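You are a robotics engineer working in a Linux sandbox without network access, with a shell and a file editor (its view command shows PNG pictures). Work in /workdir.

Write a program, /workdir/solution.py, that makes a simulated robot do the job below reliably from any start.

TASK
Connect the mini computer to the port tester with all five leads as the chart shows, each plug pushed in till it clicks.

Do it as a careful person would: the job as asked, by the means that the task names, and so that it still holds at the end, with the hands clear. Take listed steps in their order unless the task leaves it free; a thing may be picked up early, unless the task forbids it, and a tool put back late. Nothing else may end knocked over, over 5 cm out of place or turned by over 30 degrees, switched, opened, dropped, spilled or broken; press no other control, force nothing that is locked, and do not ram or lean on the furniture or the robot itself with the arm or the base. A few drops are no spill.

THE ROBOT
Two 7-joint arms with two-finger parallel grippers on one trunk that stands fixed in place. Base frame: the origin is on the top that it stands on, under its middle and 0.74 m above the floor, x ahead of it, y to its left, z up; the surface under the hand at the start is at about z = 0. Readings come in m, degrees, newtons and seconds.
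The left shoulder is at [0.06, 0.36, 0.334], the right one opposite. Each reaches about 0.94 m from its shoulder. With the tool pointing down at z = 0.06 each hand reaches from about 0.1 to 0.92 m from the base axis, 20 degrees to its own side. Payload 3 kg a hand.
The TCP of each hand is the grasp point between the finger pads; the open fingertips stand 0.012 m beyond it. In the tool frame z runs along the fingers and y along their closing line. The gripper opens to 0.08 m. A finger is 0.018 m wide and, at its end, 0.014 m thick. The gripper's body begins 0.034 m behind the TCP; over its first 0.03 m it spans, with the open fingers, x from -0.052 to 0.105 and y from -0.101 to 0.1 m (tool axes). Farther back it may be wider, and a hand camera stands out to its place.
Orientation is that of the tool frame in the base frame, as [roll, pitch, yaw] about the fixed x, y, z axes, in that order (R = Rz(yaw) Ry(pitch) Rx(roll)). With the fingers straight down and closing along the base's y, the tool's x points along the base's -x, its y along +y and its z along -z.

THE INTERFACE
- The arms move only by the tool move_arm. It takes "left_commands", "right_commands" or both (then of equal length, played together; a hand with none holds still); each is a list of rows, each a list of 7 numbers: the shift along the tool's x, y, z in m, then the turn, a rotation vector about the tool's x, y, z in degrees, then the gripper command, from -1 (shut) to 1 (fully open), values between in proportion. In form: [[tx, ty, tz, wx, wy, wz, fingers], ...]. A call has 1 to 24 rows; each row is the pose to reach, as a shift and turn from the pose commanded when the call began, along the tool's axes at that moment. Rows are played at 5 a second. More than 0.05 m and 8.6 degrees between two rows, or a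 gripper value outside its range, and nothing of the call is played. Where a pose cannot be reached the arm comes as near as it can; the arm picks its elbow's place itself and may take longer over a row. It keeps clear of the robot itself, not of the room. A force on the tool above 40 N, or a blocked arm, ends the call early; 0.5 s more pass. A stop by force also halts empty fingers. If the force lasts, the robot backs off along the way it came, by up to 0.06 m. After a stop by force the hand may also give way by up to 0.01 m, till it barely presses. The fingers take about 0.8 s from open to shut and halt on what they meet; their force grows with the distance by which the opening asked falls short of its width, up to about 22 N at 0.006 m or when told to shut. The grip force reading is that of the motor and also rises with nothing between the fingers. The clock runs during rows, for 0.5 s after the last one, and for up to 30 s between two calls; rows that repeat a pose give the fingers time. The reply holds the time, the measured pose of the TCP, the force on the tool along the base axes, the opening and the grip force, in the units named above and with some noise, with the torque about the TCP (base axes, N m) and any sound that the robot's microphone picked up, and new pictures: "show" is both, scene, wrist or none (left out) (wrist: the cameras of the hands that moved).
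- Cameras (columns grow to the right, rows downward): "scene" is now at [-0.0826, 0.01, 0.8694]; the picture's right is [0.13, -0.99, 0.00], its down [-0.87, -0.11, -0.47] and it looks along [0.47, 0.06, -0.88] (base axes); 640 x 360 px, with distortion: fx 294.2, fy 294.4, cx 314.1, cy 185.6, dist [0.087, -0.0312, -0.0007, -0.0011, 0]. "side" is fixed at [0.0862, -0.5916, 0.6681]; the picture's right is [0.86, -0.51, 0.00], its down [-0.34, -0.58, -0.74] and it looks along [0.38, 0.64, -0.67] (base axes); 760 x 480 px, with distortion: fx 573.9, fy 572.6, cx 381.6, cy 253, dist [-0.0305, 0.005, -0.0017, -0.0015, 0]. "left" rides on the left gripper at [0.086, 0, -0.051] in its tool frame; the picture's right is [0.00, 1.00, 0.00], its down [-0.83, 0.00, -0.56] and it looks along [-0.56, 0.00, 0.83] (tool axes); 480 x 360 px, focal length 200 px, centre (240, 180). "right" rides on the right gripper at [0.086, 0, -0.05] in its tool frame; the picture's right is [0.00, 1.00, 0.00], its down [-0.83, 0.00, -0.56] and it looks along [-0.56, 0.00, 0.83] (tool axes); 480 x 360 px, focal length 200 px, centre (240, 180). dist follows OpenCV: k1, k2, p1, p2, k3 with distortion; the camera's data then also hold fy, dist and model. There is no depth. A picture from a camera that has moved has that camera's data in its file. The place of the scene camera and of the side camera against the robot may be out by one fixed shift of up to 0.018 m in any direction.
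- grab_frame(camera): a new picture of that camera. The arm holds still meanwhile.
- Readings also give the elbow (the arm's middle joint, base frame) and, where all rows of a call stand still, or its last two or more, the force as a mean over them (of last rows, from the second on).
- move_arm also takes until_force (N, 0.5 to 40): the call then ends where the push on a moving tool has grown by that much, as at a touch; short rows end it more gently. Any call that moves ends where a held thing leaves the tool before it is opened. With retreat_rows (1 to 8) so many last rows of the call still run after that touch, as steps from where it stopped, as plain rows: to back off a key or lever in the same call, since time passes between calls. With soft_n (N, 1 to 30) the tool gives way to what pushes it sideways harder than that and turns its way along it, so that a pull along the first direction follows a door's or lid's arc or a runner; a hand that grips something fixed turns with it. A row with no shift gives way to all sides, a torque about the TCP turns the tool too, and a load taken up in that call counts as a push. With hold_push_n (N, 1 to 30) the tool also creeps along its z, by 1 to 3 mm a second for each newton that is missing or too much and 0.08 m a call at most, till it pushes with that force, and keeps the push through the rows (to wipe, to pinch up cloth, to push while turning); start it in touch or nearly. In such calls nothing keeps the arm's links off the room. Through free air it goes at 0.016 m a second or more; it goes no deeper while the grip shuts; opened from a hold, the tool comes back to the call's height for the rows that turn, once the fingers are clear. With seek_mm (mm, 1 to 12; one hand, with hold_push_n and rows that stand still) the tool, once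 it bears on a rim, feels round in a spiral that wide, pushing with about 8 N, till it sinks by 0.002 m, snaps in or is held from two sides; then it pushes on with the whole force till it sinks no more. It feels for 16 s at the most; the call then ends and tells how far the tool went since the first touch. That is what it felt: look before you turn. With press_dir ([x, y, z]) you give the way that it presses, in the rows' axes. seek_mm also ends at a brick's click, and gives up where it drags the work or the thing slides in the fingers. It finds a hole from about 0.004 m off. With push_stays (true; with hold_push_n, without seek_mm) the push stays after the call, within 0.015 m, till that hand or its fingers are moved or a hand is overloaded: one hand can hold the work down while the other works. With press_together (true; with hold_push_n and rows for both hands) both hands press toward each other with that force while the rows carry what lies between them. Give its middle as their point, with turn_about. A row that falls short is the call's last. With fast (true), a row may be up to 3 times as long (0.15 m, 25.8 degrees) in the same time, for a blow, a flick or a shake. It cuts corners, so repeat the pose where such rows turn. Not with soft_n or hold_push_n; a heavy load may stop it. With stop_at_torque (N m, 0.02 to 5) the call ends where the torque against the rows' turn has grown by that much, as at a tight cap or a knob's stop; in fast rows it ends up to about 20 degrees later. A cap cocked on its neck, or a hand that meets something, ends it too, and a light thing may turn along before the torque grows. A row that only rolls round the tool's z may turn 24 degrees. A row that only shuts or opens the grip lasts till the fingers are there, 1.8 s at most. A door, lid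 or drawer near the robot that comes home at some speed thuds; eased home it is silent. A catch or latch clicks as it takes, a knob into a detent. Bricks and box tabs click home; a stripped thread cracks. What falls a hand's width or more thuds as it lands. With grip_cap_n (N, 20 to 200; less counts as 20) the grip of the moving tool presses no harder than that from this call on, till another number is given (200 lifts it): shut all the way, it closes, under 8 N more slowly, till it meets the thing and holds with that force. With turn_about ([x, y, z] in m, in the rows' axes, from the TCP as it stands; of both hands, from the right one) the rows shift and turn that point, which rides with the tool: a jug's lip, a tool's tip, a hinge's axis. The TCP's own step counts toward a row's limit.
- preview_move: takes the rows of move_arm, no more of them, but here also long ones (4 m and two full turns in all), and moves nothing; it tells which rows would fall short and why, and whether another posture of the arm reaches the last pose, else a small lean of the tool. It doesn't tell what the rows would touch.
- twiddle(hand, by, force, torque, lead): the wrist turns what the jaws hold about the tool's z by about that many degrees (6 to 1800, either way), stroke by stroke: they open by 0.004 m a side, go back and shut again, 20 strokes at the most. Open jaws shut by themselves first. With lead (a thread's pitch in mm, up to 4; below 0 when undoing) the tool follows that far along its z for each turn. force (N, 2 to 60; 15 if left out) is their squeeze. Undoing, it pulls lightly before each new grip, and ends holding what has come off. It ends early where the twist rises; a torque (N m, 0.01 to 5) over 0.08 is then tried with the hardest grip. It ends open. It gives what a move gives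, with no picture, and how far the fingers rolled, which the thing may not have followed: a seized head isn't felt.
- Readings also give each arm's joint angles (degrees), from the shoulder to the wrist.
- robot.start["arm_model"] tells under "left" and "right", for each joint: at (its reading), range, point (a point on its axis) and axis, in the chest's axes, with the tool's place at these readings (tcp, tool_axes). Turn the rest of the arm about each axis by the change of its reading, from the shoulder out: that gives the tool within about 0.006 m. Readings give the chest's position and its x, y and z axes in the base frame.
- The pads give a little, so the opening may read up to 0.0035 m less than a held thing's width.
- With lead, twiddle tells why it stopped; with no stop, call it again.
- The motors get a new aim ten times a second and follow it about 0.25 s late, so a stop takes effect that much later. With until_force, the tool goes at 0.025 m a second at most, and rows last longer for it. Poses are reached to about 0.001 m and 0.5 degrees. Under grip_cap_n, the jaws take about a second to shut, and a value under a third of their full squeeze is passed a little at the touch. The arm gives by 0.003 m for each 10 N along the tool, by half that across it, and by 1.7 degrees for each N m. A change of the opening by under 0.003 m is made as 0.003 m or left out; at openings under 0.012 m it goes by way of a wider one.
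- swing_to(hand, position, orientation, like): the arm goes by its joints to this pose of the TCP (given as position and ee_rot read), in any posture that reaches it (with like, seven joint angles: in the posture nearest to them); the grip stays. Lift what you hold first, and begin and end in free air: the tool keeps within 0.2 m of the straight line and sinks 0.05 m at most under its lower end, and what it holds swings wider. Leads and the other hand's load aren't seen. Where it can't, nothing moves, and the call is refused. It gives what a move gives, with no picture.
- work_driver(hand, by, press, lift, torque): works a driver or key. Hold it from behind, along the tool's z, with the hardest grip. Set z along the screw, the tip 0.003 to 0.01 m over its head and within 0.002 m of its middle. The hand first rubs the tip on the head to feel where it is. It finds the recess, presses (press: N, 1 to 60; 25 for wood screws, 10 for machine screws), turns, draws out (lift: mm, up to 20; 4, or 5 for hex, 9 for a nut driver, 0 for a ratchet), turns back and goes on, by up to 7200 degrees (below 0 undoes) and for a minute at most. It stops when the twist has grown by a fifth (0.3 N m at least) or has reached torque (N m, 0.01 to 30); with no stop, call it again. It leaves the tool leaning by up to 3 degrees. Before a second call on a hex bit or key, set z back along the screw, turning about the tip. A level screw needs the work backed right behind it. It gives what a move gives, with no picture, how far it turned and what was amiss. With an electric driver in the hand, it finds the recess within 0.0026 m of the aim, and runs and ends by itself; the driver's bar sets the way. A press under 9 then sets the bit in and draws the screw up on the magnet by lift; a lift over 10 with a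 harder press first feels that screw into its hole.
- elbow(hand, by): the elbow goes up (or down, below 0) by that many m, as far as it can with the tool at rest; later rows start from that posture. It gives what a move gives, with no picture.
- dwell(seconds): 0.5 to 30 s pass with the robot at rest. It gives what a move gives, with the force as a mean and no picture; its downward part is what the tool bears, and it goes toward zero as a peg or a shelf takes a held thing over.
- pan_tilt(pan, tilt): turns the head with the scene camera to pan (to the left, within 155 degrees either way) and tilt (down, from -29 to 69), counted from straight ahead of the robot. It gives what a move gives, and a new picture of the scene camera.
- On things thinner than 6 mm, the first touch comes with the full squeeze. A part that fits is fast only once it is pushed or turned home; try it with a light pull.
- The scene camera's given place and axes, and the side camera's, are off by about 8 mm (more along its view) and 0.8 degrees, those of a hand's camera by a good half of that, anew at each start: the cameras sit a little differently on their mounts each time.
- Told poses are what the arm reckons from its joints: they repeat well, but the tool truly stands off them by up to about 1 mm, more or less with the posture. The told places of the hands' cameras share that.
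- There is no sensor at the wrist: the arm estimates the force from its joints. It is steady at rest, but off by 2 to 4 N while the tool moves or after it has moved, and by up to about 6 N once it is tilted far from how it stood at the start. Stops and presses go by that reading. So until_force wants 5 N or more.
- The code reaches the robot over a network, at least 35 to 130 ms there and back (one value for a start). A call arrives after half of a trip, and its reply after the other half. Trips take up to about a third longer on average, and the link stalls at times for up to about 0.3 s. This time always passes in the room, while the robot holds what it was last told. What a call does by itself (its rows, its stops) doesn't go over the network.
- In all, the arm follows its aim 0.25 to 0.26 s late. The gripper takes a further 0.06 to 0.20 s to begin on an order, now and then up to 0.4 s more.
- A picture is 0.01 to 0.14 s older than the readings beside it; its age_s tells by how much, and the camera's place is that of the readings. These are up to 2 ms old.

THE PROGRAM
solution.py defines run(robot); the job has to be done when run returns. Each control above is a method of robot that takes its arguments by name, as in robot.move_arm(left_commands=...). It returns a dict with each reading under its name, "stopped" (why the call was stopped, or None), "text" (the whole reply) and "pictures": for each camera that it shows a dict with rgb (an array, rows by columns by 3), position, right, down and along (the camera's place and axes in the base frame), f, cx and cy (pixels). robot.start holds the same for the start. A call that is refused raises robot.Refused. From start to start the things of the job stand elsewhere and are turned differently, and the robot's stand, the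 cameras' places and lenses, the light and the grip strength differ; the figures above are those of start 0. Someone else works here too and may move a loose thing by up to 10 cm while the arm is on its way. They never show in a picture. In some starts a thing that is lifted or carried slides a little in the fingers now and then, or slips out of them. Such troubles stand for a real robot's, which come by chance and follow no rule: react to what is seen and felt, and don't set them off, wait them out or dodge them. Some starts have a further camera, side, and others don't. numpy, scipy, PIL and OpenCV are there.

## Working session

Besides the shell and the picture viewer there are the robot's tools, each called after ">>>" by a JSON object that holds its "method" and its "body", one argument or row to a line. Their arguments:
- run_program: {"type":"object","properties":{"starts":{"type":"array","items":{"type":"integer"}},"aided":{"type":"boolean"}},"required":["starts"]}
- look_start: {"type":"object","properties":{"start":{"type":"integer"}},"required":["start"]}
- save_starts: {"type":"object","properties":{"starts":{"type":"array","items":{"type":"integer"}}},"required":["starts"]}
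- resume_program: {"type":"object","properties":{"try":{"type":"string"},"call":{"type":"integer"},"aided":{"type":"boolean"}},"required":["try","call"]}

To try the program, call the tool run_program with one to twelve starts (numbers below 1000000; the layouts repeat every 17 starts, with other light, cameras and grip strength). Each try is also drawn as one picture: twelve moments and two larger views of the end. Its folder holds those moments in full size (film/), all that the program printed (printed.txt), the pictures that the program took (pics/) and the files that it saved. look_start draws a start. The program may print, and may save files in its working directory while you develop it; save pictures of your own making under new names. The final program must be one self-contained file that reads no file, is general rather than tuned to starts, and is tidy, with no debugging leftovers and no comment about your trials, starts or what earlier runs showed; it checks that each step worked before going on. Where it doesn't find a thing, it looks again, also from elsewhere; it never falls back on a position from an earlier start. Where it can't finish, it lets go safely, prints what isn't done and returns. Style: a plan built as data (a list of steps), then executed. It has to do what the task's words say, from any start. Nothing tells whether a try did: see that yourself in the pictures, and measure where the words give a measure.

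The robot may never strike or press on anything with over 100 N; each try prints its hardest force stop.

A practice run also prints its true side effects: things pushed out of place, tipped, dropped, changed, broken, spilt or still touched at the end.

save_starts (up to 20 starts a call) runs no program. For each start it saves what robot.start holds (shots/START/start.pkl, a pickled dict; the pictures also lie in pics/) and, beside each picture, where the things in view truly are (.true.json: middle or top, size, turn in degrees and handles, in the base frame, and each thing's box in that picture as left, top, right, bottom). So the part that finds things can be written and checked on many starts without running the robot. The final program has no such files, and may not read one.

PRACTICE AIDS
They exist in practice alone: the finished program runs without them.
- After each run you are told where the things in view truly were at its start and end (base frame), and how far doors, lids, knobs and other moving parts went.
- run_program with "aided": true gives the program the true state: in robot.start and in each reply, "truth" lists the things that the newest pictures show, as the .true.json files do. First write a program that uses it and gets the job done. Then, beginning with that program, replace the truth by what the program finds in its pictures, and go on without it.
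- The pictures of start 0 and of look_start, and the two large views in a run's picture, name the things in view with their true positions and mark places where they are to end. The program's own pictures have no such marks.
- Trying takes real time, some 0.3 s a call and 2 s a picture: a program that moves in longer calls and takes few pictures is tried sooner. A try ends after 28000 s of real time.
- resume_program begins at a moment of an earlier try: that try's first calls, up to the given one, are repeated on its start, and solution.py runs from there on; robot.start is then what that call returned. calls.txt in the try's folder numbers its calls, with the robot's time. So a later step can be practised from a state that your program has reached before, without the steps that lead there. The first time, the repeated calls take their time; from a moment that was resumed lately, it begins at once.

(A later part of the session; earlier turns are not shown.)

```bash
cd /workdir; cat src/g_job.py
```

```text
# ---------------------------------------------------------------- doing the job

Held = namedtuple("Held", "plug grip rest width")

MOST_ROUNDS = 110
EMPTY_SCORE = 0.84
ROCKINGS = [[(0, 0, 0, 0, -0.12, 0)], [(0, 0, 0, 0, 0.17, 0)],
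            [(0, 0.001, 0, 0, 0, -0.04), (0, -0.001, 0, 0, 0, 0.04)], [(0, 0, 0, 0, -0.22, 0)]]
SEARCH_STATIONS = [(0.3, 0.0), (0.26, 0.08), (0.26, -0.08), (0.33, 0.0), (0.28, 0.04)]
CALIBRATION_STATIONS = [(-0.085, 0.03, 0.11, -35, 15), (-0.055, -0.112, 0.075, 0, 15), (-0.075, -0.17, 0.11, 35, 10)]
SURVEY_STATIONS = [(-0.045, 0.2, 0.25), (-0.045, -0.2, 0.25), (-0.17, 0.0, 0.24), (-0.1, -0.3, 0.18), (-0.1, 0.0, 0.18),
                   (-0.1, 0.3, 0.18), (0.02, 0.33, 0.2), (0.02, -0.33, 0.2)]


class Job:
    """What has been done so far, and the steps that plans are made of."""

    def __init__(self, robot):
        self.rig = Rig(robot)
        self.arm = self.rig.arms["left"]
        self.gripping, self.held = False, None
        self.plugged, self.to_push = [], []
        self.attempts = defaultdict(list)
        self.dice = np.random.default_rng(1)

    @property
    def complete(self):
        return len(self.plugged) == len(SOCKETS)

    @property
    def unclicked(self):
        """By what was heard, some plug that counts as connected is not clicked in."""
        return len(self.plugged) > self.rig.clicks - self.rig.pops

    def execute(self, steps):
        for step in steps:
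            getattr(self, step.action)(**step.details)

    def reach_for(self, arm, goal):
        self.arm = arm
        arm.travel(goal)

    # -------- looking

    def find_boxes(self, arm):
        """Find the boxes with this hand's camera and calibrate the camera on their sockets."""
        known = self.rig.arms[OTHER[arm.hand]].boxes
        middle = panel_of(known).p[1] if known else 0.04
        for x, y in SEARCH_STATIONS:
            with suppress(Setback):
                self.reach_for(arm, Pose([x, middle + y, 0.17], tool_down()))
                return self.calibrate_camera(arm)
        raise Setback("the boxes and their sockets were not found")

    @staticmethod
    def calibrate_camera(arm):
        view = arm.look()
        boxes, score = search_boxes(view)
        sightings = [(view, find_holes(view, boxes, 0.006))]
        if score < 0.6 or len(sightings[0][1]) < 4:
            raise Setback("the boxes are not in sight")
        boxes, mount, misfit = calibrate(sightings, boxes, arm.mount)
        panel = panel_of(boxes)
        for x, y, z, heading, lean in CALIBRATION_STATIONS:
            arm.move(panel @ Pose([x, y * arm.side, z], tool_down(heading * arm.side, lean)), rest=3)
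            view = arm.look()
            sightings.append((view, find_holes(view.remounted(mount), boxes, 0.009)))
            boxes, mount, misfit = calibrate(sightings, boxes, mount)
        if misfit > 0.4 or sum(len(holes) for _, holes in sightings) < 15:
            raise Setback("the sockets were not seen well enough")
        arm.boxes, arm.mount = boxes, mount

    def survey(self):
        """Views from above and the scene in them; while no plug is clearly seen, more are taken, next time by the other hand."""
        arm, views = self.arm, []
        face, nearer_side = panel_of(arm.boxes).p[0], np.copysign(1, arm.pose.p[1])
        for x, y, z in SURVEY_STATIONS:
            station = Pose([face + x, y * nearer_side, z], tool_down(0, -25))
            if arm.reach(station.p, station.R) > 0 and Room(arm.boxes, ()).clearance(station.p, station.R) > 0.01:
                with suppress(Setback):
                    self.reach_for(arm, station)
                    views.append(arm.look())
                if len(views) >= 2:
                    scene = Scene(views, arm.boxes, self.plugged)
                    if any(plug.sure for plug in scene.plugs):
                        return views, scene
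        self.arm = self.rig.arms[OTHER[arm.hand]]
        return views, Scene(views, arm.boxes, self.plugged)

    def look_closely(self, arm, plug, views):
        """The scene with a close view of a plug added, and that plug in it if it shows."""
        for heading, lean in ((plug.pose.heading, LEAN), (-90 * arm.side, 0), (0, -10)):
            hover = Pose(raised(plug.place - 0.005 * towards(heading), TRAVEL_HEIGHT), tool_down(heading, lean))
            if arm.reach(hover.p, hover.R) > 0 and Room(arm.boxes, ()).clearance(hover.p, hover.R) > 0.005:
                self.reach_for(arm, hover)
                views = views + [arm.look()]
                break
        scene = Scene(views, arm.boxes, self.plugged)
        seen = [other for other in scene.plugs
                if other.colour == plug.colour and abs(other.place - plug.place) < (0.025 if plug.sure else 0.08)]
        return scene, seen[0] if seen else None

    def inspect(self):
        """Look at each box: whether it has been pulled out of place, and whether a plug's socket shows empty."""
        arm = self.arm
        for box in BOXES:
            self.reach_for(arm, arm.boxes[box] @ Pose([-0.035, 0.0, 0.158], tool_down(0, LEAN)))
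            view = arm.look()
            lid = arm.lids.setdefault(box, lid_picture(view, arm.boxes[box], box))
            motion = box_motion(view, arm.boxes[box], box, lid)
            if motion:
                print(f"The {box} has moved.")
                for each in self.rig.arms.values():
                    if each.boxes:
                        each.boxes[box] = each.boxes[box] @ motion
            for colour, port in CHART.items():
                if (colour, box) in self.plugged and find_hole(view, arm.boxes[box], (box, port), 0.006)[0] > EMPTY_SCORE:
                    self.count_as_loose(colour, box)

    def count_as_loose(self, colour, box):
        print(f"The {colour} plug has come out of the {box}.")
        self.plugged.remove((colour, box))

    # -------- steps on the mat

    def lower(self, arm, pose, opening):
        """Bring the hand straight down to a pose, gently over the last part."""
        arm.rise()
        arm.opening = opening
        self.reach_for(arm, Pose([*pose.p[:2], TRAVEL_HEIGHT], pose.R))
        arm.go(pose.shifted(0.045 * UP), rest=1)
        if not arm.move(pose.shifted(0.014 * UP), step=0.005, rest=1, until_force=8):
            arm.move(pose, step=0.0015, until_force=6)
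        if arm.pose.p[2] > pose.p[2] + 0.002 or arm.off(pose) > 0.003:
            raise Setback("the fingers came down on something")

    def touch_mat(self):
        """Feel for the mat, so that no cable can slip under the fingertips."""
        self.arm.move(self.arm.pose.shifted(-0.005 * UP), step=0.0006, rest=0, until_force=6)
        self.arm.go(self.arm.pose.shifted(0.0007 * UP), rest=1)

    def shut_fingers(self):
        self.gripping = True
        self.arm.grip(0.0)

    def pinch(self):
        self.shut_fingers()
        if self.arm.width < 0.001:
            raise Setback("the fingers missed the cable")
        self.arm.go(self.arm.pose.shifted(0.01 * UP), rest=0)

    def drag(self, shift):
        """Move along the mat and a little back, as a taut cable would cling to the fingers."""
        arm = self.arm
        resisted = arm.move(arm.pose.shifted(raised(shift, 0.0)), step=0.008, rest=0, until_force=7)
        arm.move(arm.pose.shifted(raised(shift / abs(shift), 0.0) * (-0.03 if resisted else -0.005)), step=0.005, rest=0, until_force=15)
        if resisted:
            raise Setback("the lead resists")

    def let_go(self, spare=0.007):
        """Open the fingers a little and lift the hand; if a cable comes up with it, give way to it and open wider."""
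        arm = self.arm
        if self.gripping:
            arm.grip(max(arm.width + spare, 0.014))
        self.gripping, self.held, low = False, None, arm.pose
        for opening in (0.03, 0.05, 0.07) if low.p[2] < 0.09 else ():
            calm = arm.force
            arm.move(Pose([*arm.pose.p[:2], 0.1], low.R), step=0.008, rest=0, until_force=6)
            if arm.pose.p[2] > 0.095 and np.linalg.norm(arm.force - calm) < 5:
                break
            slack = arm.pose.p + 0.03 * arm.force / np.linalg.norm(arm.force)
            arm.move(Pose([*slack[:2], low.p[2] + 0.012], low.R), step=0.005, until_force=15)
            arm.grip(opening)
        arm.rise()

    # -------- steps with a plug in the hand

    def take_hold(self, plug, rest):
        arm, kind = self.arm, plug.kind
        self.shut_fingers()
        lying, on_edge = (-0.002 < arm.width - size < 0.001 for size in (kind.width, kind.height))
        if not lying and not on_edge:
            raise Setback("the fingers do not hold the plug")
        (along, _, height), tool = plug.pose.local(arm.pose.p), arm.pose
        askew = wrap(2 * (np.degrees(np.angle(flat(tool.R[:, 1]) / plug.way)) - 90)) / 2
        axes = plug.pose.R.T @ turn("z", -askew) @ tool.R
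        self.held = Held(plug, Pose([along, 0.0, height], axes), rest, arm.width)
        if not lying:
            self.put_down(topple=True)
            raise Setback("the plug stood on its edge")

    def holds_plug(self):
        return self.held is not None and self.arm.width > self.held.width - 0.002

    def check_held(self):
        if not self.holds_plug():
            raise Setback("the plug slipped out of the fingers")

    def before_socket(self, box, distance, height=0.0):
        """The tool pose that holds the plug's tip this far in front of its socket; nose up, as the push tips it down."""
        plug, grip = self.held.plug, self.held.grip
        tip = socket_frame(self.arm.boxes, plug.colour, box) @ Pose([-distance, 0.0, height], turn("y", -2))
        return tip @ Pose([-plug.kind.body / 2 - plug.kind.nose, 0.0, 0.0], np.eye(3)) @ grip

    def bring_to_socket(self, box):
        arm, above = self.arm, self.before_socket(box, 0.03, 0.032)
        lifted = Pose([*arm.pose.p[:2], above.p[2]], arm.pose.R)
        clear = Pose([min(lifted.p[0], above.p[0]), *lifted.p[1:]], lifted.R)
        arm.go(lifted, clear, above, step=0.02, rest=0, until_force=10)
        self.check_held()
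        arm.go(self.before_socket(box, 0.012, 0.024), self.before_socket(box, 0.012), step=0.005, rest=1, until_force=8)

    def push_home(self, box):
        """Touch the socket, feel for its hole and push, rocking the plug if it sticks, till it clicks."""
        arm, colour, clicks = self.arm, self.held.plug.colour, self.rig.clicks
        socket = socket_frame(arm.boxes, colour, box)
        for search, height in ((4, 0.0), (6, -0.0015), (9, 0.0015)):
            arm.move(self.before_socket(box, -0.005, height), step=0.0015, rest=0, until_force=6)
            self.check_held()
            touch = arm.pose
            if self.rig.clicks == clicks:
                arm.press(socket, seek_mm=search)
            for motions in ROCKINGS:
                if self.rig.clicks == clicks and (socket.local(arm.pose.p) - socket.local(touch.p))[0] > 0.0025:
                    arm.press(socket, motions)
            if self.rig.clicks > clicks:
                self.to_push = list(self.plugged)
                self.plugged.append((colour, box))
                arm.learn_offset((socket.local(arm.pose.p) - socket.local(self.before_socket(box, 0.0).p))[1])
                return
            if arm.move(self.before_socket(box, 0.01), step=0.002, until_force=28):
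                self.plugged.append((colour, box))
                self.to_push, self.held = list(self.plugged), None
                raise Setback("the plug is stuck half way in")
        raise Setback("the plug did not click in")

    def push_again(self, colour, box):
        """Grip a connected plug and push it, since a tug on its lead may have drawn it back without a sound."""
        arm, socket = self.arm, socket_frame(self.arm.boxes, colour, box)
        self.shut_fingers()
        if arm.width < KINDS[colour].height - 0.002:
            return self.count_as_loose(colour, box)
        before = arm.pose
        arm.press(socket)
        for motions in ROCKINGS[:2]:
            if self.unclicked:
                arm.press(socket, motions)
        if (socket.local(arm.pose.p) - socket.local(before.p))[0] > 0.0045:
            self.to_push.append((colour, box))

    def put_down(self, topple=False):
        """Lay the plug that is in the hand on its resting place, and tip it over if it stands on its edge."""
        arm, goal = self.arm, self.held.rest @ self.held.grip
        beside_boxes = panel_of(arm.boxes).local(arm.pose.p)[0] > -0.01
        lifted, above = (Pose([*pose.p[:2], 0.1 if beside_boxes else 0.07], pose.R) for pose in (arm.pose, goal))
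        arm.move(lifted, above, goal.shifted(0.02 * UP), step=0.02, rest=0, until_force=10)
        self.check_held()
        arm.move(Pose([*arm.pose.p[:2], goal.p[2] - 0.0005], arm.pose.R), step=0.003, rest=1, until_force=6)
        if topple:
            arm.grip(arm.width + 0.016)
            beside = Pose([*arm.pose.p[:2], on_mat(0j, arm.pose.R)[2] + 0.6 * self.held.plug.kind.width], arm.pose.R)
            arm.move(beside, beside.shifted(0.024 * beside.R[:, 1]), step=0.004, until_force=6)
        self.let_go()

    # -------- the whole job

    def steps_for_loose_plug(self):
        """Look at the mat and plan what to do about the plug that lies best."""
        views, scene = self.survey()
        plugs = scene.plugs or [hidden_plug(scene, self.plugged, self.dice)]
        planner = min((Planner(self, scene, plug, box_for(plug, scene, self.plugged)) for plug in plugs), key=Planner.urgency)
        plug, attempts = planner.plug, planner.attempts
        fruitless_before = bool(attempts) and attempts[-1] is NO_OPTION
        attempts.append(NO_OPTION)
        scene, seen = self.look_closely(planner.arm, plug, views)
        if not seen and not fruitless_before:
            raise Setback(f"the {plug.colour} plug is not where it was thought to be")
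        option = Planner(self, scene, seen or Plug(plug.colour, plug.pose), planner.box).plan()
        if option.cost > 0.5:
            raise Setback(f"there is no way to get at the {plug.colour} plug")
        attempts[-1] = option
        return option.steps

    def steps_for_connected_plug(self):
        """Plan to push a connected plug once more, the newest first and with the hand that is at work."""
        colour, box = min(reversed(self.to_push), key=lambda key: BOXES[key[1]]["hand"] != self.arm.hand)
        self.to_push.remove((colour, box))
        arm, kind = self.rig.arms[BOXES[box]["hand"]], KINDS[colour]
        grip = Pose(*grasp_pose(kind, -kind.body / 2 - 0.004 + 0j, 1 + 0j)).shifted(-kind.height / 2 * UP)
        return [Step("lower", dict(arm=arm, pose=socket_frame(arm.boxes, colour, box) @ grip, opening=kind.width + 0.0045)),
                Step("push_again", dict(colour=colour, box=box)), Step("let_go")]

    def connect_all(self):
        """Connect one plug after another, push each once more, and look at the boxes after trouble and at the end."""
        for _ in range(MOST_ROUNDS):
            self.to_push = [key for key in self.to_push if key in self.plugged]
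            if self.complete and not self.to_push:
                return
            pops, smooth = self.rig.pops, False
            try:
                pushing = self.to_push and (self.complete or self.unclicked)
                self.execute(self.steps_for_connected_plug() if pushing else self.steps_for_loose_plug())
                smooth = True
            except Setback as setback:
                print(f"Trying again, as {setback}.")
                self.free_the_hand()
            if self.rig.pops > pops:
                self.to_push = list(self.plugged)
            if not smooth or self.rig.pops > pops or self.complete and not self.to_push:
                with suppress(Setback):
                    self.inspect()

    def free_the_hand(self):
        with suppress(Setback):
            if self.holds_plug():
                self.put_down()
        with suppress(Setback):
            self.let_go()

    def finish(self):
        self.free_the_hand()
        for arm in self.rig.arms.values():
            with suppress(Setback):
                arm.park()


def run(robot):
    job = Job(robot)
    plan = [Step("find_boxes", dict(arm=job.rig.arms["left"])), Step("inspect"),
            Step("find_boxes", dict(arm=job.rig.arms["right"])), Step("inspect"),
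            Step("connect_all")]
    try:
        job.execute(plan)
    except Setback as setback:
        print(f"Stopped, as {setback}.")
    job.finish()
    missing = [f"{colour} lead to {name}" for colour in CHART for name in BOXES if (colour, name) not in job.plugged]
    missing += ["a plug that is in its socket but has not clicked"] * job.unclicked
    print("Not connected: " + ", ".join(missing) if missing else "All five leads are connected.")
```

```bash
cd /workdir; cat src/f_plan.py
```

```text
# ---------------------------------------------------------------- planning

Step = namedtuple("Step", "action details", defaults=[{}])
Option = namedtuple("Option", "cost way spot steps")
NO_OPTION = Option(np.inf, None, None, [])

SPARE_ROOM = 0.008
LEAD_REACH, LOOP_REACH = 0.42, 0.37
PINCH_OPENING = 0.016
LOOSE_CABLE_WEIGHT = 0.3


def box_for(plug, scene, plugged):
    """The box that a plug belongs in: the one that its lead still lacks, or else the one on its side."""
    free = [name for name in BOXES if (plug.colour, name) not in plugged]
    if len(free) == 1:
        return free[0]
    mates = [other for other in scene.plugs if other.colour == plug.colour and other is not plug and other.sure]
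    leftwards = plug.place.imag - mates[0].place.imag if mates else plug.way.imag
    return "computer" if leftwards > 0 else "tester"


def hidden_plug(scene, plugged, dice):
    """A guess at a plug that is not seen: at a place where its cable runs among the other leads."""
    colours = [colour for colour, name in product(CHART, BOXES) if (colour, name) not in plugged and len(scene.cables[colour])]
    if not colours:
        raise Setback("no loose lead is in sight")
    colour = colours[dice.integers(len(colours))]
    spots = dice.choice(scene.cables[colour], 12)
    company = sum((abs(cable - spots[:, None]) < 0.03).sum(1) for other, cable in scene.cables.items() if other != colour)
    return Plug(colour, Pose(raised(spots[company.argmax()], KINDS[colour].height / 2), np.eye(3)))


def cable_course(cable, spots):
    """The middle, direction and length of the piece of a cable that lies around each of these spots."""
    around = abs(cable - spots[:, None]) < 0.012
    middles = around @ cable / around.sum(1)
    spread = ((cable - middles[:, None]) ** 2 * around).sum(1) / around.sum(1)
    return middles, np.exp(0.5j * np.angle(spread)), np.sqrt(12 * abs(spread))


class Planner:
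    """Plans the next steps for one plug: connect it, or first make it fit to be gripped.

    Every option has a cost in metres of hindrance that it leaves; what was tried before costs more."""

    def __init__(self, job, scene, plug, box):
        self.scene, self.plug, self.box, self.dice = scene, plug, box, job.dice
        self.arm, self.attempts = job.rig.arms[BOXES[box]["hand"]], job.attempts[plug.colour, box]
        self.other_arm = job.rig.arms[OTHER[self.arm.hand]]
        self.room, self.panel = Room(self.arm.boxes, job.plugged), panel_of(self.arm.boxes)
        self.anchors = scene.anchors
        self.leeway = min(SPARE_ROOM * sum(option.way in ("sweep", "tow") for option in self.attempts), 0.04)
        parts = [(cable, colour, CABLE_THICKNESS) for colour, cable in scene.cables.items()]
        parts += [(other.points, other.colour, other.kind.height if other.sure else CABLE_THICKNESS) for other in scene.plugs]
        self.places = np.concatenate([part[0] for part in parts])
        self.leads, self.heights = (np.concatenate([np.full(len(part[0]), part[i]) for part in parts]) for i in (1, 2))
        self.on_plug = self.heights > CABLE_THICKNESS
        self.foreign = (self.leads != plug.colour) | (abs(self.places - plug.place) > 0.04)
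        self.stubborn = self.on_plug | np.isin(self.leads, [colour for colour, _ in job.plugged])
        self.here = np.array([plug.place]), np.array([plug.way])

    def urgency(self):
        """Plugs close in front of the boxes go first, before plugged leads cover them; troublesome ones wait."""
        x, y, _ = self.panel.local(self.plug.pose.p)
        hampered = self.confinement(*self.here, 0.0) + self.crowding(*self.here, self.places[self.foreign], 0.0) > 0
        trouble = sum(2 if option.way == "connect" else 1 if hampered else 0.4 for option in self.attempts) // 6
        return trouble + (not self.plug.sure), not self.plug.sure, abs(y) > 0.27, -x

    def plan(self):
        """The cheapest option; a plug whose place is only guessed can just be towed."""
        options = [self.connection() if self.plug.score else NO_OPTION]
        ways = [(self.shift, 0.002), (self.sweep, 0.004)] * bool(self.plug.score) + [(self.tow, 0.005)]
        for arm, extra in ((self.arm, 0.0), (self.other_arm, 0.003)):
            for way, base in ways:
                if base + extra < min(option.cost for option in options):
                    option = way(arm)
                    options.append(option._replace(cost=option.cost + base + extra))
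        return min(options, key=lambda option: option.cost)

    # -------- what is in the way

    def uniform(self, low, high, count):
        return self.dice.uniform(low, high, count)

    def weariness(self, way, spots):
        earlier = np.array([option.spot for option in self.attempts if option.way == way], complex)
        return 0.002 * len(earlier) + 0.005 * (abs(np.subtract.outer(spots, earlier)) < 0.012).sum(-1) ** 2

    def crowding(self, places, ways, others, spare, weights=1.0, former=None):
        """How far the others reach into the fingers' room if the plug lay at these places, pointing these ways.

        With `former`, the others' present places, none of them can get to the plug's other side."""
        kind = self.plug.kind
        local = (others - places[:, None]) / ways[:, None] - (kind.body / 2 - GRASP_SETBACK + 0.001)
        sides = np.sign(local.imag)
        if former is not None:
            beside = ((former - self.plug.place) / self.plug.way).imag
            sides = np.where(abs(beside) > kind.width / 2, np.sign(beside), sides)
        depth = spare + np.minimum(kind.width / 2 + LEAST_GAP + FINGER_THICKNESS + 0.001 - sides * local.imag,
                                   FINGER_WIDTH / 2 + 0.002 - abs(local.real))
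        return sum((depth * weights * (sides == side)).max(1, initial=0) for side in (1, -1))

    def confinement(self, places, ways, spare):
        """How far the room or the arm's limits rule out gripping the plug there and turning it to its socket."""
        grasp = grasp_pose(self.plug.kind, places, ways)
        twist = abs(wrap(self.arm.side * np.degrees(np.angle(ways)) + 55)) - 115
        return np.clip([0.005 + spare - self.room.clearance(*grasp), spare - self.arm.reach(*grasp), twist / 1000], 0, None).sum(0)

    def hindrance(self, places, ways, chosen, spare, leeway=0.0, moved=None):
        """What a plug lying there would have against it; loose cables count less, as it can be lifted over them."""
        weights = np.where(self.stubborn[chosen], 1.0, LOOSE_CABLE_WEIGHT)
        others, former = (self.places[chosen], None) if moved is None else (moved, self.places[chosen])
        return self.crowding(places, ways, others, spare, weights, former) + self.confinement(places, ways, spare + leeway)

    def clutter(self, places, chosen, moved=None):
        """A cost for each other lead that would lie close to the plug at these places."""
        close = abs((self.places[chosen] if moved is None else moved) - places[:, None]) < 0.03
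        return 0.002 * sum(close[:, self.leads[chosen] == colour].any(1) for colour in CHART if colour != self.plug.colour)

    def landing_room(self, spots, headings, leans, opening, chosen):
        """How far the fingertips would be from the chosen places when set down on each of the spots."""
        local = (self.places[chosen] - spots[:, None]) / towards(headings)[:, None]
        leans = np.radians(np.broadcast_to(leans, spots.shape))[:, None]
        slope, heights = np.tan(abs(leans)) + 1e-6, self.heights[chosen]
        ahead = local.real * np.where(leans < 0, -1, 1) + FINGER_WIDTH / 2 * np.cos(leans)
        lengthwise = np.maximum(ahead - np.minimum(FINGER_WIDTH, heights / slope), -ahead - heights * slope)
        return np.maximum(lengthwise, abs(local.imag) - FINGER_THICKNESS - opening / 2).min(1, initial=1)

    def passable(self, arm, starts, shifts, axes):
        """Whether the hand can come down at each start and move along the mat by each shift."""
        fine = arm.reach(on_mat(starts, axes) + 0.1 * UP, axes) > 0
        for part in (0.0, 0.25, 0.6, 1.0):
            positions = on_mat(starts[fine] + part * shifts[fine], axes[fine])
            fine[fine] = (self.room.clearance(positions, axes[fine]) > 0.003) & (arm.reach(positions, axes[fine]) > 0)
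        return fine

    def resting_place(self, arm, grip, least):
        """The cost and the pose of a free place, at least so far off, where a hand with this grip can lay the plug."""
        plug, count = self.plug, 1200
        places = plug.place + self.uniform(least, 0.13, count) * towards(self.uniform(0, 360, count))
        along_cable = places - (plug.place - 0.12 * plug.way)
        bends = self.uniform(-30, 30, count)
        ways = along_cable / abs(along_cable) * towards(bends)
        turns = turn("z", np.degrees(np.angle(ways)))
        tool = raised(places, plug.kind.height / 2) + turns @ grip.p, turns @ grip.R
        others = np.flatnonzero(self.leads != plug.colour)[::2]
        cost = self.hindrance(places, ways, others, 0.014) + self.clutter(places, others)
        cost += 0.015 * abs(places - plug.place) + abs(bends) / 30000 + 0.1 * np.maximum(0.1 - abs(along_cable), 0)
        cost += 0.1 * np.maximum(0.025 - abs(self.places[self.on_plug & self.foreign] - places[:, None]).min(1, initial=1), 0)
        cost += sum(np.maximum(abs(places - anchor) - LEAD_REACH, 0) for anchor in self.anchors[plug.colour])
        cost += (self.room.clearance(*tool) < 0.006) | (arm.reach(*tool) < 0) | (self.panel.local(tool[0])[:, 0] > -0.04)
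        cost += abs(np.angle(ways / plug.way, deg=True)) > 60
        best = cost.argmin()
        return cost[best], Pose(raised(places[best], plug.kind.height / 2), turns[best])

    # -------- the options

    def connection(self):
        """Grip the plug right down on the mat and push it into its socket."""
        if self.confinement(*self.here, 0.0)[0] > 0:
            return NO_OPTION
        crowding = {gap: self.crowding(*self.here, self.places[self.foreign], gap - LEAST_GAP)[0]
                    for gap in np.linspace(MOST_GAP, LEAST_GAP, 6)}
        gap = min(crowding, key=crowding.get)
        pose = Pose(*grasp_pose(self.plug.kind, self.plug.place, self.plug.way))
        _, rest = self.resting_place(self.arm, self.plug.pose.inverse() @ pose, 0.0)
        return Option(crowding[gap] + 0.012 * (crowding[gap] > 0) + self.weariness("connect", self.plug.place),
                      "connect", self.plug.place,
                      [Step("lower", dict(arm=self.arm, pose=pose, opening=self.plug.kind.width + 2 * gap)),
                       Step("take_hold", dict(plug=self.plug, rest=rest)), Step("bring_to_socket", dict(box=self.box)),
                       Step("push_home", dict(box=self.box)), Step("let_go")])

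    def shift(self, arm):
        """Grip the plug's upper half, above the cables beside it and askew if need be, and lay it on a free place."""
        plug, kind, options = self.plug, self.plug.kind, [NO_OPTION]
        local = (self.places - plug.place) / plug.way
        on_top = abs(local.imag) < kind.width / 2 - 0.002
        in_the_way = np.flatnonzero(self.foreign & (self.on_plug | on_top))
        for askew, along, heading, gap in product((0, 25, -25), (0.0, -0.008, 0.008), (0, 180), (0.005, LEAST_GAP)):
            spot, heading = np.array([plug.place + along * plug.way]), np.array([plug.pose.heading + heading + askew])
            axes, opening = tool_down(heading), kind.width + 2 * gap + 0.011 * bool(askew)
            if self.landing_room(spot, heading, 0.0, opening, in_the_way) > 0.0005 and self.passable(arm, spot, 0 * spot, axes):
                pose = Pose(on_mat(spot, axes)[0] + CABLE_THICKNESS * UP, axes[0])
                cost, rest = self.resting_place(arm, plug.pose.inverse() @ Pose(pose.p, turn("z", -askew) @ pose.R), 0.015)
                cost += 0.1 * abs(along) + 0.2 * (0.005 - gap) + 0.0005 * bool(askew) + self.weariness("shift", plug.place)
                options.append(Option(cost, "shift", plug.place,
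                                      [Step("lower", dict(arm=arm, pose=pose, opening=opening)),
                                       Step("take_hold", dict(plug=plug, rest=rest)), Step("put_down")]))
                if len(options) > 2:
                    break
        return min(options, key=lambda option: option.cost)

    def strokes(self, arm, near):
        """Random strokes of the shut fingers, upright or leaning back, that can start on the bare mat."""
        count = 5000
        distances = abs(self.places[near] - self.plug.place)
        chances = (distances < 0.17) / (0.02 + distances)
        contacts = self.dice.choice(self.places[near], count, p=chances / chances.sum())
        pushes = self.panel.heading + 180 + self.uniform(-1, 1, count) * self.dice.choice([35, 180], count)
        leans = self.dice.choice([0.0, 0.0, 20.0, -32.0], count)
        headings = pushes + 180 * (leans > 0) + 90 * self.dice.integers(4, size=count) * (leans == 0)
        askew = wrap(2 * (headings - self.panel.heading)) / 2
        headings -= askew * (abs(askew) < self.dice.choice([0, 35], count))
        run_up = self.uniform(0.006, 0.03, count)
        starts, shifts = contacts - run_up * towards(pushes), (run_up + self.uniform(0.005, 0.1, count)) * towards(pushes)
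        axes, landing = tool_down(headings, leans), self.landing_room(starts, headings, leans, 0.0, near)
        keep = landing > -0.001
        keep[keep] = self.passable(arm, starts[keep], shifts[keep], axes[keep])
        return starts[keep], shifts[keep], axes[keep], landing[keep]

    def sweep(self, arm):
        """Push the plug's lead, or what lies against it, aside with the shut fingers."""
        plug = self.plug
        near = np.flatnonzero(abs(self.places - plug.place) < 0.28)[::2]
        starts, shifts, axes, landing = self.strokes(arm, near)
        if not len(starts):
            return NO_OPTION
        places, leads, foreign, on_plug = self.places[near], self.leads[near], self.foreign[near], self.on_plug[near]
        ways = (shifts / abs(shifts))[:, None]
        local = (places - starts[:, None]) / ways
        depth = (abs(shifts)[:, None] + 0.01 - local.real).clip(0) * ((abs(local.imag) < 0.012) & (local.real > 0))
        after = np.tile(np.r_[places, plug.place + plug.way * np.array([0.015, -0.015])], (len(starts), 1))
        glancing, strain = np.zeros(len(starts), bool), np.zeros(len(starts))
        for colour in np.unique(leads):
            own = np.r_[leads == colour, [colour == plug.colour] * 2]
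            lead, hits = places[leads == colour], depth[:, leads == colour]
            contact, push = hits.argmax(1), hits.max(1)
            glancing |= (push > 0) & (abs((cable_course(lead, lead)[1][contact] / ways[:, 0]).imag) < 0.65)
            after[:, own] += ways * push[:, None] * np.clip(1.25 - abs(after[:, own] - lead[contact, None]) / 0.14, 0, 1)
            if len(self.anchors[colour]) == len(BOXES):
                loop = sum(abs(starts + shifts - anchor) for anchor in self.anchors[colour])
                strain += (push > 0) * (0.003 + (loop > LOOP_REACH))
        after, (front, rear) = after[:, :-2], after[:, -2:].T

        ends, margins = ((front + rear) / 2, (front - rear) / abs(front - rear)), (SPARE_ROOM, self.leeway)
        cost = self.hindrance(*ends, near[foreign], *margins, after[:, foreign])
        cost += 0.05 * (cost >= 0.8 * self.hindrance(*self.here, near[foreign], *margins))
        cost += strain + self.clutter(ends[0], near[foreign], after[:, foreign])
        cost += 0.02 * abs(shifts) + 300 * np.maximum(0.007 - landing, 0) ** 2 + 0.02 * glancing + self.weariness("sweep", starts)
        on_nose = on_plug & ~foreign & (((places - plug.place) / plug.way).real > 0)
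        cost += 0.004 * (depth[:, on_plug] > 0).any(1) + 0.008 * (depth[:, on_nose] > 0).any(1)
        cost += 0.04 * abs(after - places)[:, on_plug & foreign].max(1, initial=0)
        best = cost.argmin()
        return Option(cost[best], "sweep", starts[best],
                      [Step("lower", dict(arm=arm, pose=Pose(on_mat(starts[best], axes[best]), axes[best]), opening=0.0)),
                       Step("touch_mat"), Step("drag", dict(shift=shifts[best])), Step("let_go")])

    def tow(self, arm):
        """Pinch the plug's cable and pull the plug along by it."""
        plug, cable, count = self.plug, self.scene.cables[self.plug.colour], 1500
        usable = (abs(cable - plug.place) > 0.045) & (abs(cable - plug.place) < 0.24)
        for anchor in self.anchors[plug.colour]:
            usable &= abs(cable - anchor) > 0.1
        if not usable.any():
            return NO_OPTION
        starts, course, length = cable_course(cable, self.dice.choice(cable[usable], count))
        headings = np.degrees(np.angle(course)) + 180 * self.dice.integers(2, size=count) + self.uniform(-20, 20, count)
        axes = tool_down(headings)
        back = (starts - plug.place) / abs(starts - plug.place)
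        shifts = self.uniform(0.03, 0.18, count) * back * towards(self.uniform(-30, 30, count))
        landing = self.landing_room(starts, headings, 0.0, PINCH_OPENING, np.flatnonzero((self.leads != plug.colour) | self.on_plug)[::2])
        keep = (landing > 0.002) & (length > 0.017)
        for anchor in self.anchors[plug.colour]:
            keep &= abs(starts + shifts - anchor) + abs(starts - plug.place) < LEAD_REACH + 0.04
            keep &= plug.sure | (abs(starts + shifts - anchor) < abs(starts - anchor))
        keep[keep] = self.passable(arm, starts[keep], shifts[keep], axes[keep])
        if not keep.any():
            return NO_OPTION
        starts, shifts, axes, landing = starts[keep], shifts[keep], axes[keep], landing[keep]

        ways = (plug.place - starts - shifts) / abs(plug.place - starts - shifts)
        ends, others = starts + shifts + ways * abs(starts - plug.place), np.flatnonzero(self.leads != plug.colour)[::2]
        cost = self.hindrance(ends, ways, others, SPARE_ROOM, self.leeway) + self.clutter(ends, others)
        cost += sum(0.3 * self.clutter(plug.place + part * (ends - plug.place), others) for part in (0.4, 0.7))
        cost += 0.02 * (abs(shifts) + abs(starts - plug.place)) + np.maximum(0.006 - landing, 0) + self.weariness("tow", starts)
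        best = cost.argmin()
        return Option(cost[best], "tow", starts[best],
                      [Step("lower", dict(arm=arm, pose=Pose(on_mat(starts[best], axes[best]), axes[best]), opening=PINCH_OPENING)),
                       Step("touch_mat"), Step("pinch"), Step("drag", dict(shift=shifts[best])), Step("let_go", dict(spare=0.022))])
```

```bash
cd /workdir; cat src/a_head.py src/e_arm.py
```

```text
"""Connect the mini computer to the port tester with the five leads.

Each hand camera is first calibrated on the ten sockets.  The mat is then surveyed from
above, a short plan (a list of steps) is made for the plug that lies best, and the plan is
executed with a check after every step.  This repeats until all ten plugs have clicked in.
"""
from collections import defaultdict, namedtuple
from contextlib import suppress
from dataclasses import dataclass
from itertools import product

import cv2
import numpy as np
from scipy.optimize import least_squares
from scipy.spatial.transform import Rotation

# ---------------------------------------------------------------- the things of the job

HANDS = ("left", "right")
SIDE = {"left": 1, "right": -1}
OTHER = {"left": "right", "right": "left"}

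CHART = {"black": "POWER", "blue": "NETWORK", "white": "SCREEN", "red": "USB", "green": "SOUND"}
HOLE_SIZE = {"POWER": (0.0066, None), "NETWORK": (0.0132, 0.0094), "SCREEN": (0.0152, 0.0059),
             "USB": (0.0135, 0.0059), "SOUND": (0.0046, None)}

Kind = namedtuple("Kind", "width height body nose")
KINDS = {"black": Kind(0.011, 0.011, 0.030, 0.010), "blue": Kind(0.015, 0.013, 0.026, 0.013),
         "white": Kind(0.020, 0.011, 0.030, 0.009), "red": Kind(0.016, 0.009, 0.028, 0.009),
         "green": Kind(0.010, 0.010, 0.028, 0.014)}

# A box's frame: origin on the mat under the middle of its front, x into the box, y to the left.
BOXES = {"computer": dict(y=0.112, height=0.056, hand="right",
                          ports=("POWER", "NETWORK", "SCREEN", "USB", "SOUND")),
         "tester": dict(y=-0.112, height=0.078, hand="left",
                        ports=("SCREEN", "POWER", "SOUND", "NETWORK", "USB"))}
BOX_WIDTH, BOX_DEPTH = 0.2, 0.11
SOCKET_PITCH, SOCKET_HEIGHT = 0.036, 0.030
SOCKETS = {(name, port): np.array([0.0, (2 - i) * SOCKET_PITCH, SOCKET_HEIGHT])
           for name, box in BOXES.items() for i, port in enumerate(box["ports"])}

UP = np.array([0.0, 0.0, 1.0])


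class Setback(Exception):
    """A step did not work; the hand lets go and the work is planned anew."""


# ---------------------------------------------------------------- geometry

def turn(axis, degrees):
    """The matrix of a turn about the x, y or z axis, or a stack of them for an array of angles."""
    return Rotation.from_rotvec(np.multiply.outer(degrees, np.eye(3)["xyz".index(axis)]), degrees=True).as_matrix()


def angle_between(a, b):
    return np.degrees(Rotation.from_matrix(a.T @ b).magnitude())


def wrap(degrees):
    return (degrees + 180.0) % 360.0 - 180.0


def flat(points):
    """Places on the mat are complex numbers x + iy."""
    return points[..., 0] + 1j * points[..., 1]


def raised(places, z):
    return np.stack(np.broadcast_arrays(np.real(places), np.imag(places), z), -1)


def towards(heading):
    return np.exp(1j * np.radians(heading))


def tool_down(heading=0.0, lean=0.0):
    """Tool axes with the fingers down and the camera facing `heading`; `lean` tips the fingers that way."""
    return turn("z", heading) @ turn("y", -lean) @ np.diag([-1.0, 1.0, -1.0])


@dataclass
class Pose:
    p: np.ndarray
    R: np.ndarray

    def __post_init__(self):
        self.p = np.array(self.p, float)

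    def __matmul__(self, other):
        return Pose(self.p + self.R @ other.p, self.R @ other.R)

    def inverse(self):
        return Pose(-self.R.T @ self.p, self.R.T)

    def apply(self, points):
        return np.asarray(points) @ self.R.T + self.p

    def local(self, points):
        return (np.asarray(points) - self.p) @ self.R

    def shifted(self, by):
        return Pose(self.p + by, self.R)

    def nudged(self, x):
        """This pose moved by a small shift x[:3] and turn x[3:6] in its own axes."""
        return self @ Pose(x[:3], Rotation.from_rotvec(x[3:6]).as_matrix())

    @property
    def heading(self):
        return np.degrees(np.arctan2(self.R[1, 0], self.R[0, 0]))


@dataclass
class View:
    """A picture of a hand camera with the camera's pose (x right, y down, z along the view)."""
    rgb: np.ndarray
    pose: Pose
    f: float
    centre: np.ndarray

    @classmethod
    def of(cls, picture):
        u, _, vt = np.linalg.svd(np.stack([picture["right"], picture["down"], picture["along"]], 1))
        return cls(np.asarray(picture["rgb"], np.float32), Pose(picture["position"], u @ vt),
                   picture["f"], np.array([picture["cx"], picture["cy"]]) - 0.5)

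    def remounted(self, mount):
        return View(self.rgb, self.pose.nudged(mount), self.f, self.centre)

    def project(self, points):
        q = self.pose.local(points)
        return self.f * q[..., :2] / np.maximum(q[..., 2:], 1e-4) + self.centre

    def on_level(self, pixels, z):
        """Where the rays through these pixels meet the height z."""
        q = (np.asarray(pixels, float) - self.centre) / self.f
        rays = np.concatenate([q, np.ones_like(q[..., :1])], -1) @ self.pose.R.T
        return self.pose.p + rays * ((z - self.pose.p[2]) / np.minimum(rays[..., 2:], -1e-4))

    def inside(self, pixels, border=2):
        h, w = self.rgb.shape[:2]
        u, v = pixels[..., 0], pixels[..., 1]
        return (u > border) & (u < w - 1 - border) & (v > border) & (v < h - 1 - border)


def sample(image, pixels):
    """The image's values at a two-dimensional array of pixel positions."""
    return cv2.remap(image, np.clip(pixels, -9, 9999).astype(np.float32), None, cv2.INTER_LINEAR,
                     borderMode=cv2.BORDER_REPLICATE)


def face_grid(ys, zs):
    y, z = np.meshgrid(ys, zs)
    return np.stack([np.zeros_like(y), y, z], -1)


def level_grid(xs, ys, z=0.0):
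    x, y = np.meshgrid(xs, ys, indexing="ij")
    return np.stack([x, y, np.full(x.shape, z)], -1)


def corners(low, high):
    return np.array(list(product(*zip(low, high))))


# ---------------------------------------------------------------- the arms

WRIST_LENGTH = 0.21
PUSH = 28
OPEN_SPACE = np.array([0.36, 0.0])


class Arm:
    """One arm with its gripper and its hand camera."""

    def __init__(self, rig, hand):
        self.rig, self.hand, self.side = rig, hand, SIDE[hand]
        self.opening = 0.08
        self.mount = np.zeros(6)
        self.boxes, self.lids = None, {}
        self.parked = False
        self.shoulder = np.array(rig.robot.start["arm_model"][hand]["point"][0]) + rig.reply["chest position"]

    def reading(self, name):
        return self.rig.reply[f"{self.hand}_{name}"]

    @property
    def pose(self):
        return Pose(self.reading("position"), Rotation.from_euler("xyz", self.reading("ee_rot"), degrees=True).as_matrix())

    @property
    def width(self):
        return self.reading("gripper_width")

    @property
    def force(self):
        return np.array(self.reading("contact_force"))

    def joints(self, positions, axes):
        """For tool poses: the arm's bearing, its stretch to the wrist, and the last joint's angle."""
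        flange = positions - WRIST_LENGTH * axes[..., 2] - self.shoulder
        bearing = np.degrees(np.angle(flat(flange)))
        heading = np.degrees(np.angle(flat(axes[..., 1]))) - 90
        return bearing, np.hypot(abs(flat(flange)) - 0.088, flange[..., 2]), wrap(self.side * (heading - bearing) + 45) - 45

    def reach(self, positions, axes):
        """For each tool pose, about how far it lies within the arm's reach (below 0: outside)."""
        _, stretch, twist = self.joints(positions, axes)
        from_mast = abs(flat(positions - WRIST_LENGTH * axes[..., 2])) - 0.16
        return np.min([stretch - 0.275, 0.69 - stretch, (150 - abs(twist + 45)) / 1000, from_mast], 0)

    def row(self, start, pose):
        step = start.inverse() @ pose
        fingers = np.clip(self.opening / 0.04 - 1, -1, 1)
        return [float(v) for v in (*step.p, *Rotation.from_matrix(step.R).as_rotvec(degrees=True), fingers)]

    def play(self, rows, **options):
        self.parked = False
        return self.rig.call("move_arm", **{f"{self.hand}_commands": rows}, **options)

    def move(self, *goals, step=0.04, rest=2, **options):
        """Go through the goals in straight lines; returns why the arm stopped early, or None."""
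        path, here = [], self.pose
        for goal in goals:
            leg = here.inverse() @ goal
            spin = Rotation.from_matrix(leg.R).as_rotvec()
            count = int(np.ceil(max(0.5, np.linalg.norm(leg.p) / step, np.degrees(np.linalg.norm(spin)) / 8)))
            path += [here.nudged(np.r_[leg.p, spin] * k / count) for k in range(1, count + 1)]
            here = goal
        path += [here] * rest
        for part in np.array_split(np.arange(len(path)), -(-len(path) // 24)):
            start = self.pose
            stopped = self.play([self.row(start, path[i]) for i in part], **options)["stopped"]
            if stopped:
                return stopped
            if self.off(path[part[-1]]) > 0.006:
                return "the pose is out of reach"
        return None

    def off(self, goal):
        """How far the tool is from a pose, a degree counting as a millimetre."""
        pose = self.pose
        return max(np.linalg.norm(pose.p - goal.p), angle_between(pose.R, goal.R) / 1000)

    def go(self, *goals, **options):
        stopped = self.move(*goals, **options)
        if stopped:
            raise Setback(f"the {self.hand} arm stopped: {stopped}")

    def swing(self, pose):
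        """Go to a pose in free air by the joints, to a posture with the elbow up and the wrist unflipped."""
        self.parked = False
        bearing, stretch, twist = self.joints(pose.p, pose.R)
        lift, bend = np.interp(stretch, [0.2, 0.42, 0.7], [-25, 10, 65]), np.interp(stretch, [0.2, 0.42, 0.7], [170, 135, 35])
        like = [float(v) for v in (-self.side * bearing, lift, 0, bend, 0, 45, twist)]
        angles = Rotation.from_matrix(pose.R).as_euler("xyz", degrees=True)
        reply = self.rig.call("swing_to", hand=self.hand, position=pose.p.tolist(), orientation=angles.tolist(), like=like)
        if reply["stopped"] or self.off(pose) > 0.01:
            raise Setback(f"the {self.hand} arm stopped: {reply['stopped']}")

    def rise(self, height=TRAVEL_HEIGHT):
        pose = self.pose
        if pose.p[2] < height - 0.005:
            self.move(Pose([*pose.p[:2], height], pose.R), rest=0)

    def lift_elbow(self):
        """Bring the elbow back over the arm if it has sunk to one side."""
        if abs(self.reading("joint angles")[2]) > 20:
            self.rig.call("elbow", hand=self.hand, by=0.2)

    def travel(self, goal):
        """Go to a pose above the work, with the other arm out of the way."""
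        self.rig.arms[OTHER[self.hand]].park()
        self.rise()
        self.lift_elbow()
        twists = [self.joints(pose.p, pose.R)[2] for pose in (self.pose, goal)]
        if self.parked or abs(twists[1] - twists[0]) > 120 or self.move(goal):
            self.rise(0.2)
            for share in (0.0, 0.3, 0.6):
                with suppress(Setback):
                    self.swing(Pose([*(goal.p[:2] + share * (OPEN_SPACE - goal.p[:2])), max(goal.p[2], 0.2)], goal.R))
                    break
            else:
                raise Setback(f"the {self.hand} arm found no way")
            self.go(goal)
        self.lift_elbow()

    def grip(self, opening):
        self.opening = opening
        self.play([self.row(self.pose, self.pose)] * 2)

    def press(self, frame, motions=(), **options):
        """Push steadily along a frame's x axis, rocking the hand by each small motion of that frame, and ease off."""
        pose = self.pose
        course = [np.zeros(6)] * 5 + [share * np.array(motion) for motion in motions for share in (0.4, 0.8, 1, 1, 1, 0.5, 0)]
        rows = [self.row(pose, frame.nudged(motion) @ frame.inverse() @ pose) for motion in course]
        direction = (pose.R.T @ frame.R[:, 0]).tolist()
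        self.play(rows, hold_push_n=PUSH, press_dir=direction, **options)
        if self.force @ frame.R[:, 0] < -PUSH / 3:
            self.play(rows[:5], hold_push_n=3, press_dir=direction)

    def learn_offset(self, leftwards):
        """Trust the touch over the camera: a socket lay this much further left than it was seen."""
        step = np.clip(0.6 * leftwards, -0.001, 0.001)
        self.boxes = {name: box.shifted(step * box.R[:, 1]) for name, box in self.boxes.items()}
        self.mount[0] += step

    def look(self):
        return View.of(self.rig.call("grab_frame", camera=self.hand)["pictures"][self.hand]).remounted(self.mount)

    def park(self):
        if not self.parked:
            self.rise(0.22)
            self.swing(Pose([self.shoulder[0] + 0.3, self.shoulder[1] + 0.04 * self.side, 0.55], tool_down()))
            self.parked = True


class Rig:
    """The robot, its newest readings, and how often it has heard a plug click in or pop out."""

    def __init__(self, robot):
        self.robot, self.reply, self.clicks, self.pops = robot, dict(robot.start), 0, 0
        self.arms = {hand: Arm(self, hand) for hand in HANDS}

    def call(self, control, **arguments):
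        try:
            reply = getattr(self.robot, control)(**arguments)
        except self.robot.Refused as refusal:
            raise Setback(f"{control} was refused: {refusal}")
        self.reply.update(reply)
        heard = reply.get("heard") or ""
        self.clicks += heard.count("snap") + heard.count("click")
        self.pops += heard.count("pop")
        return reply
```

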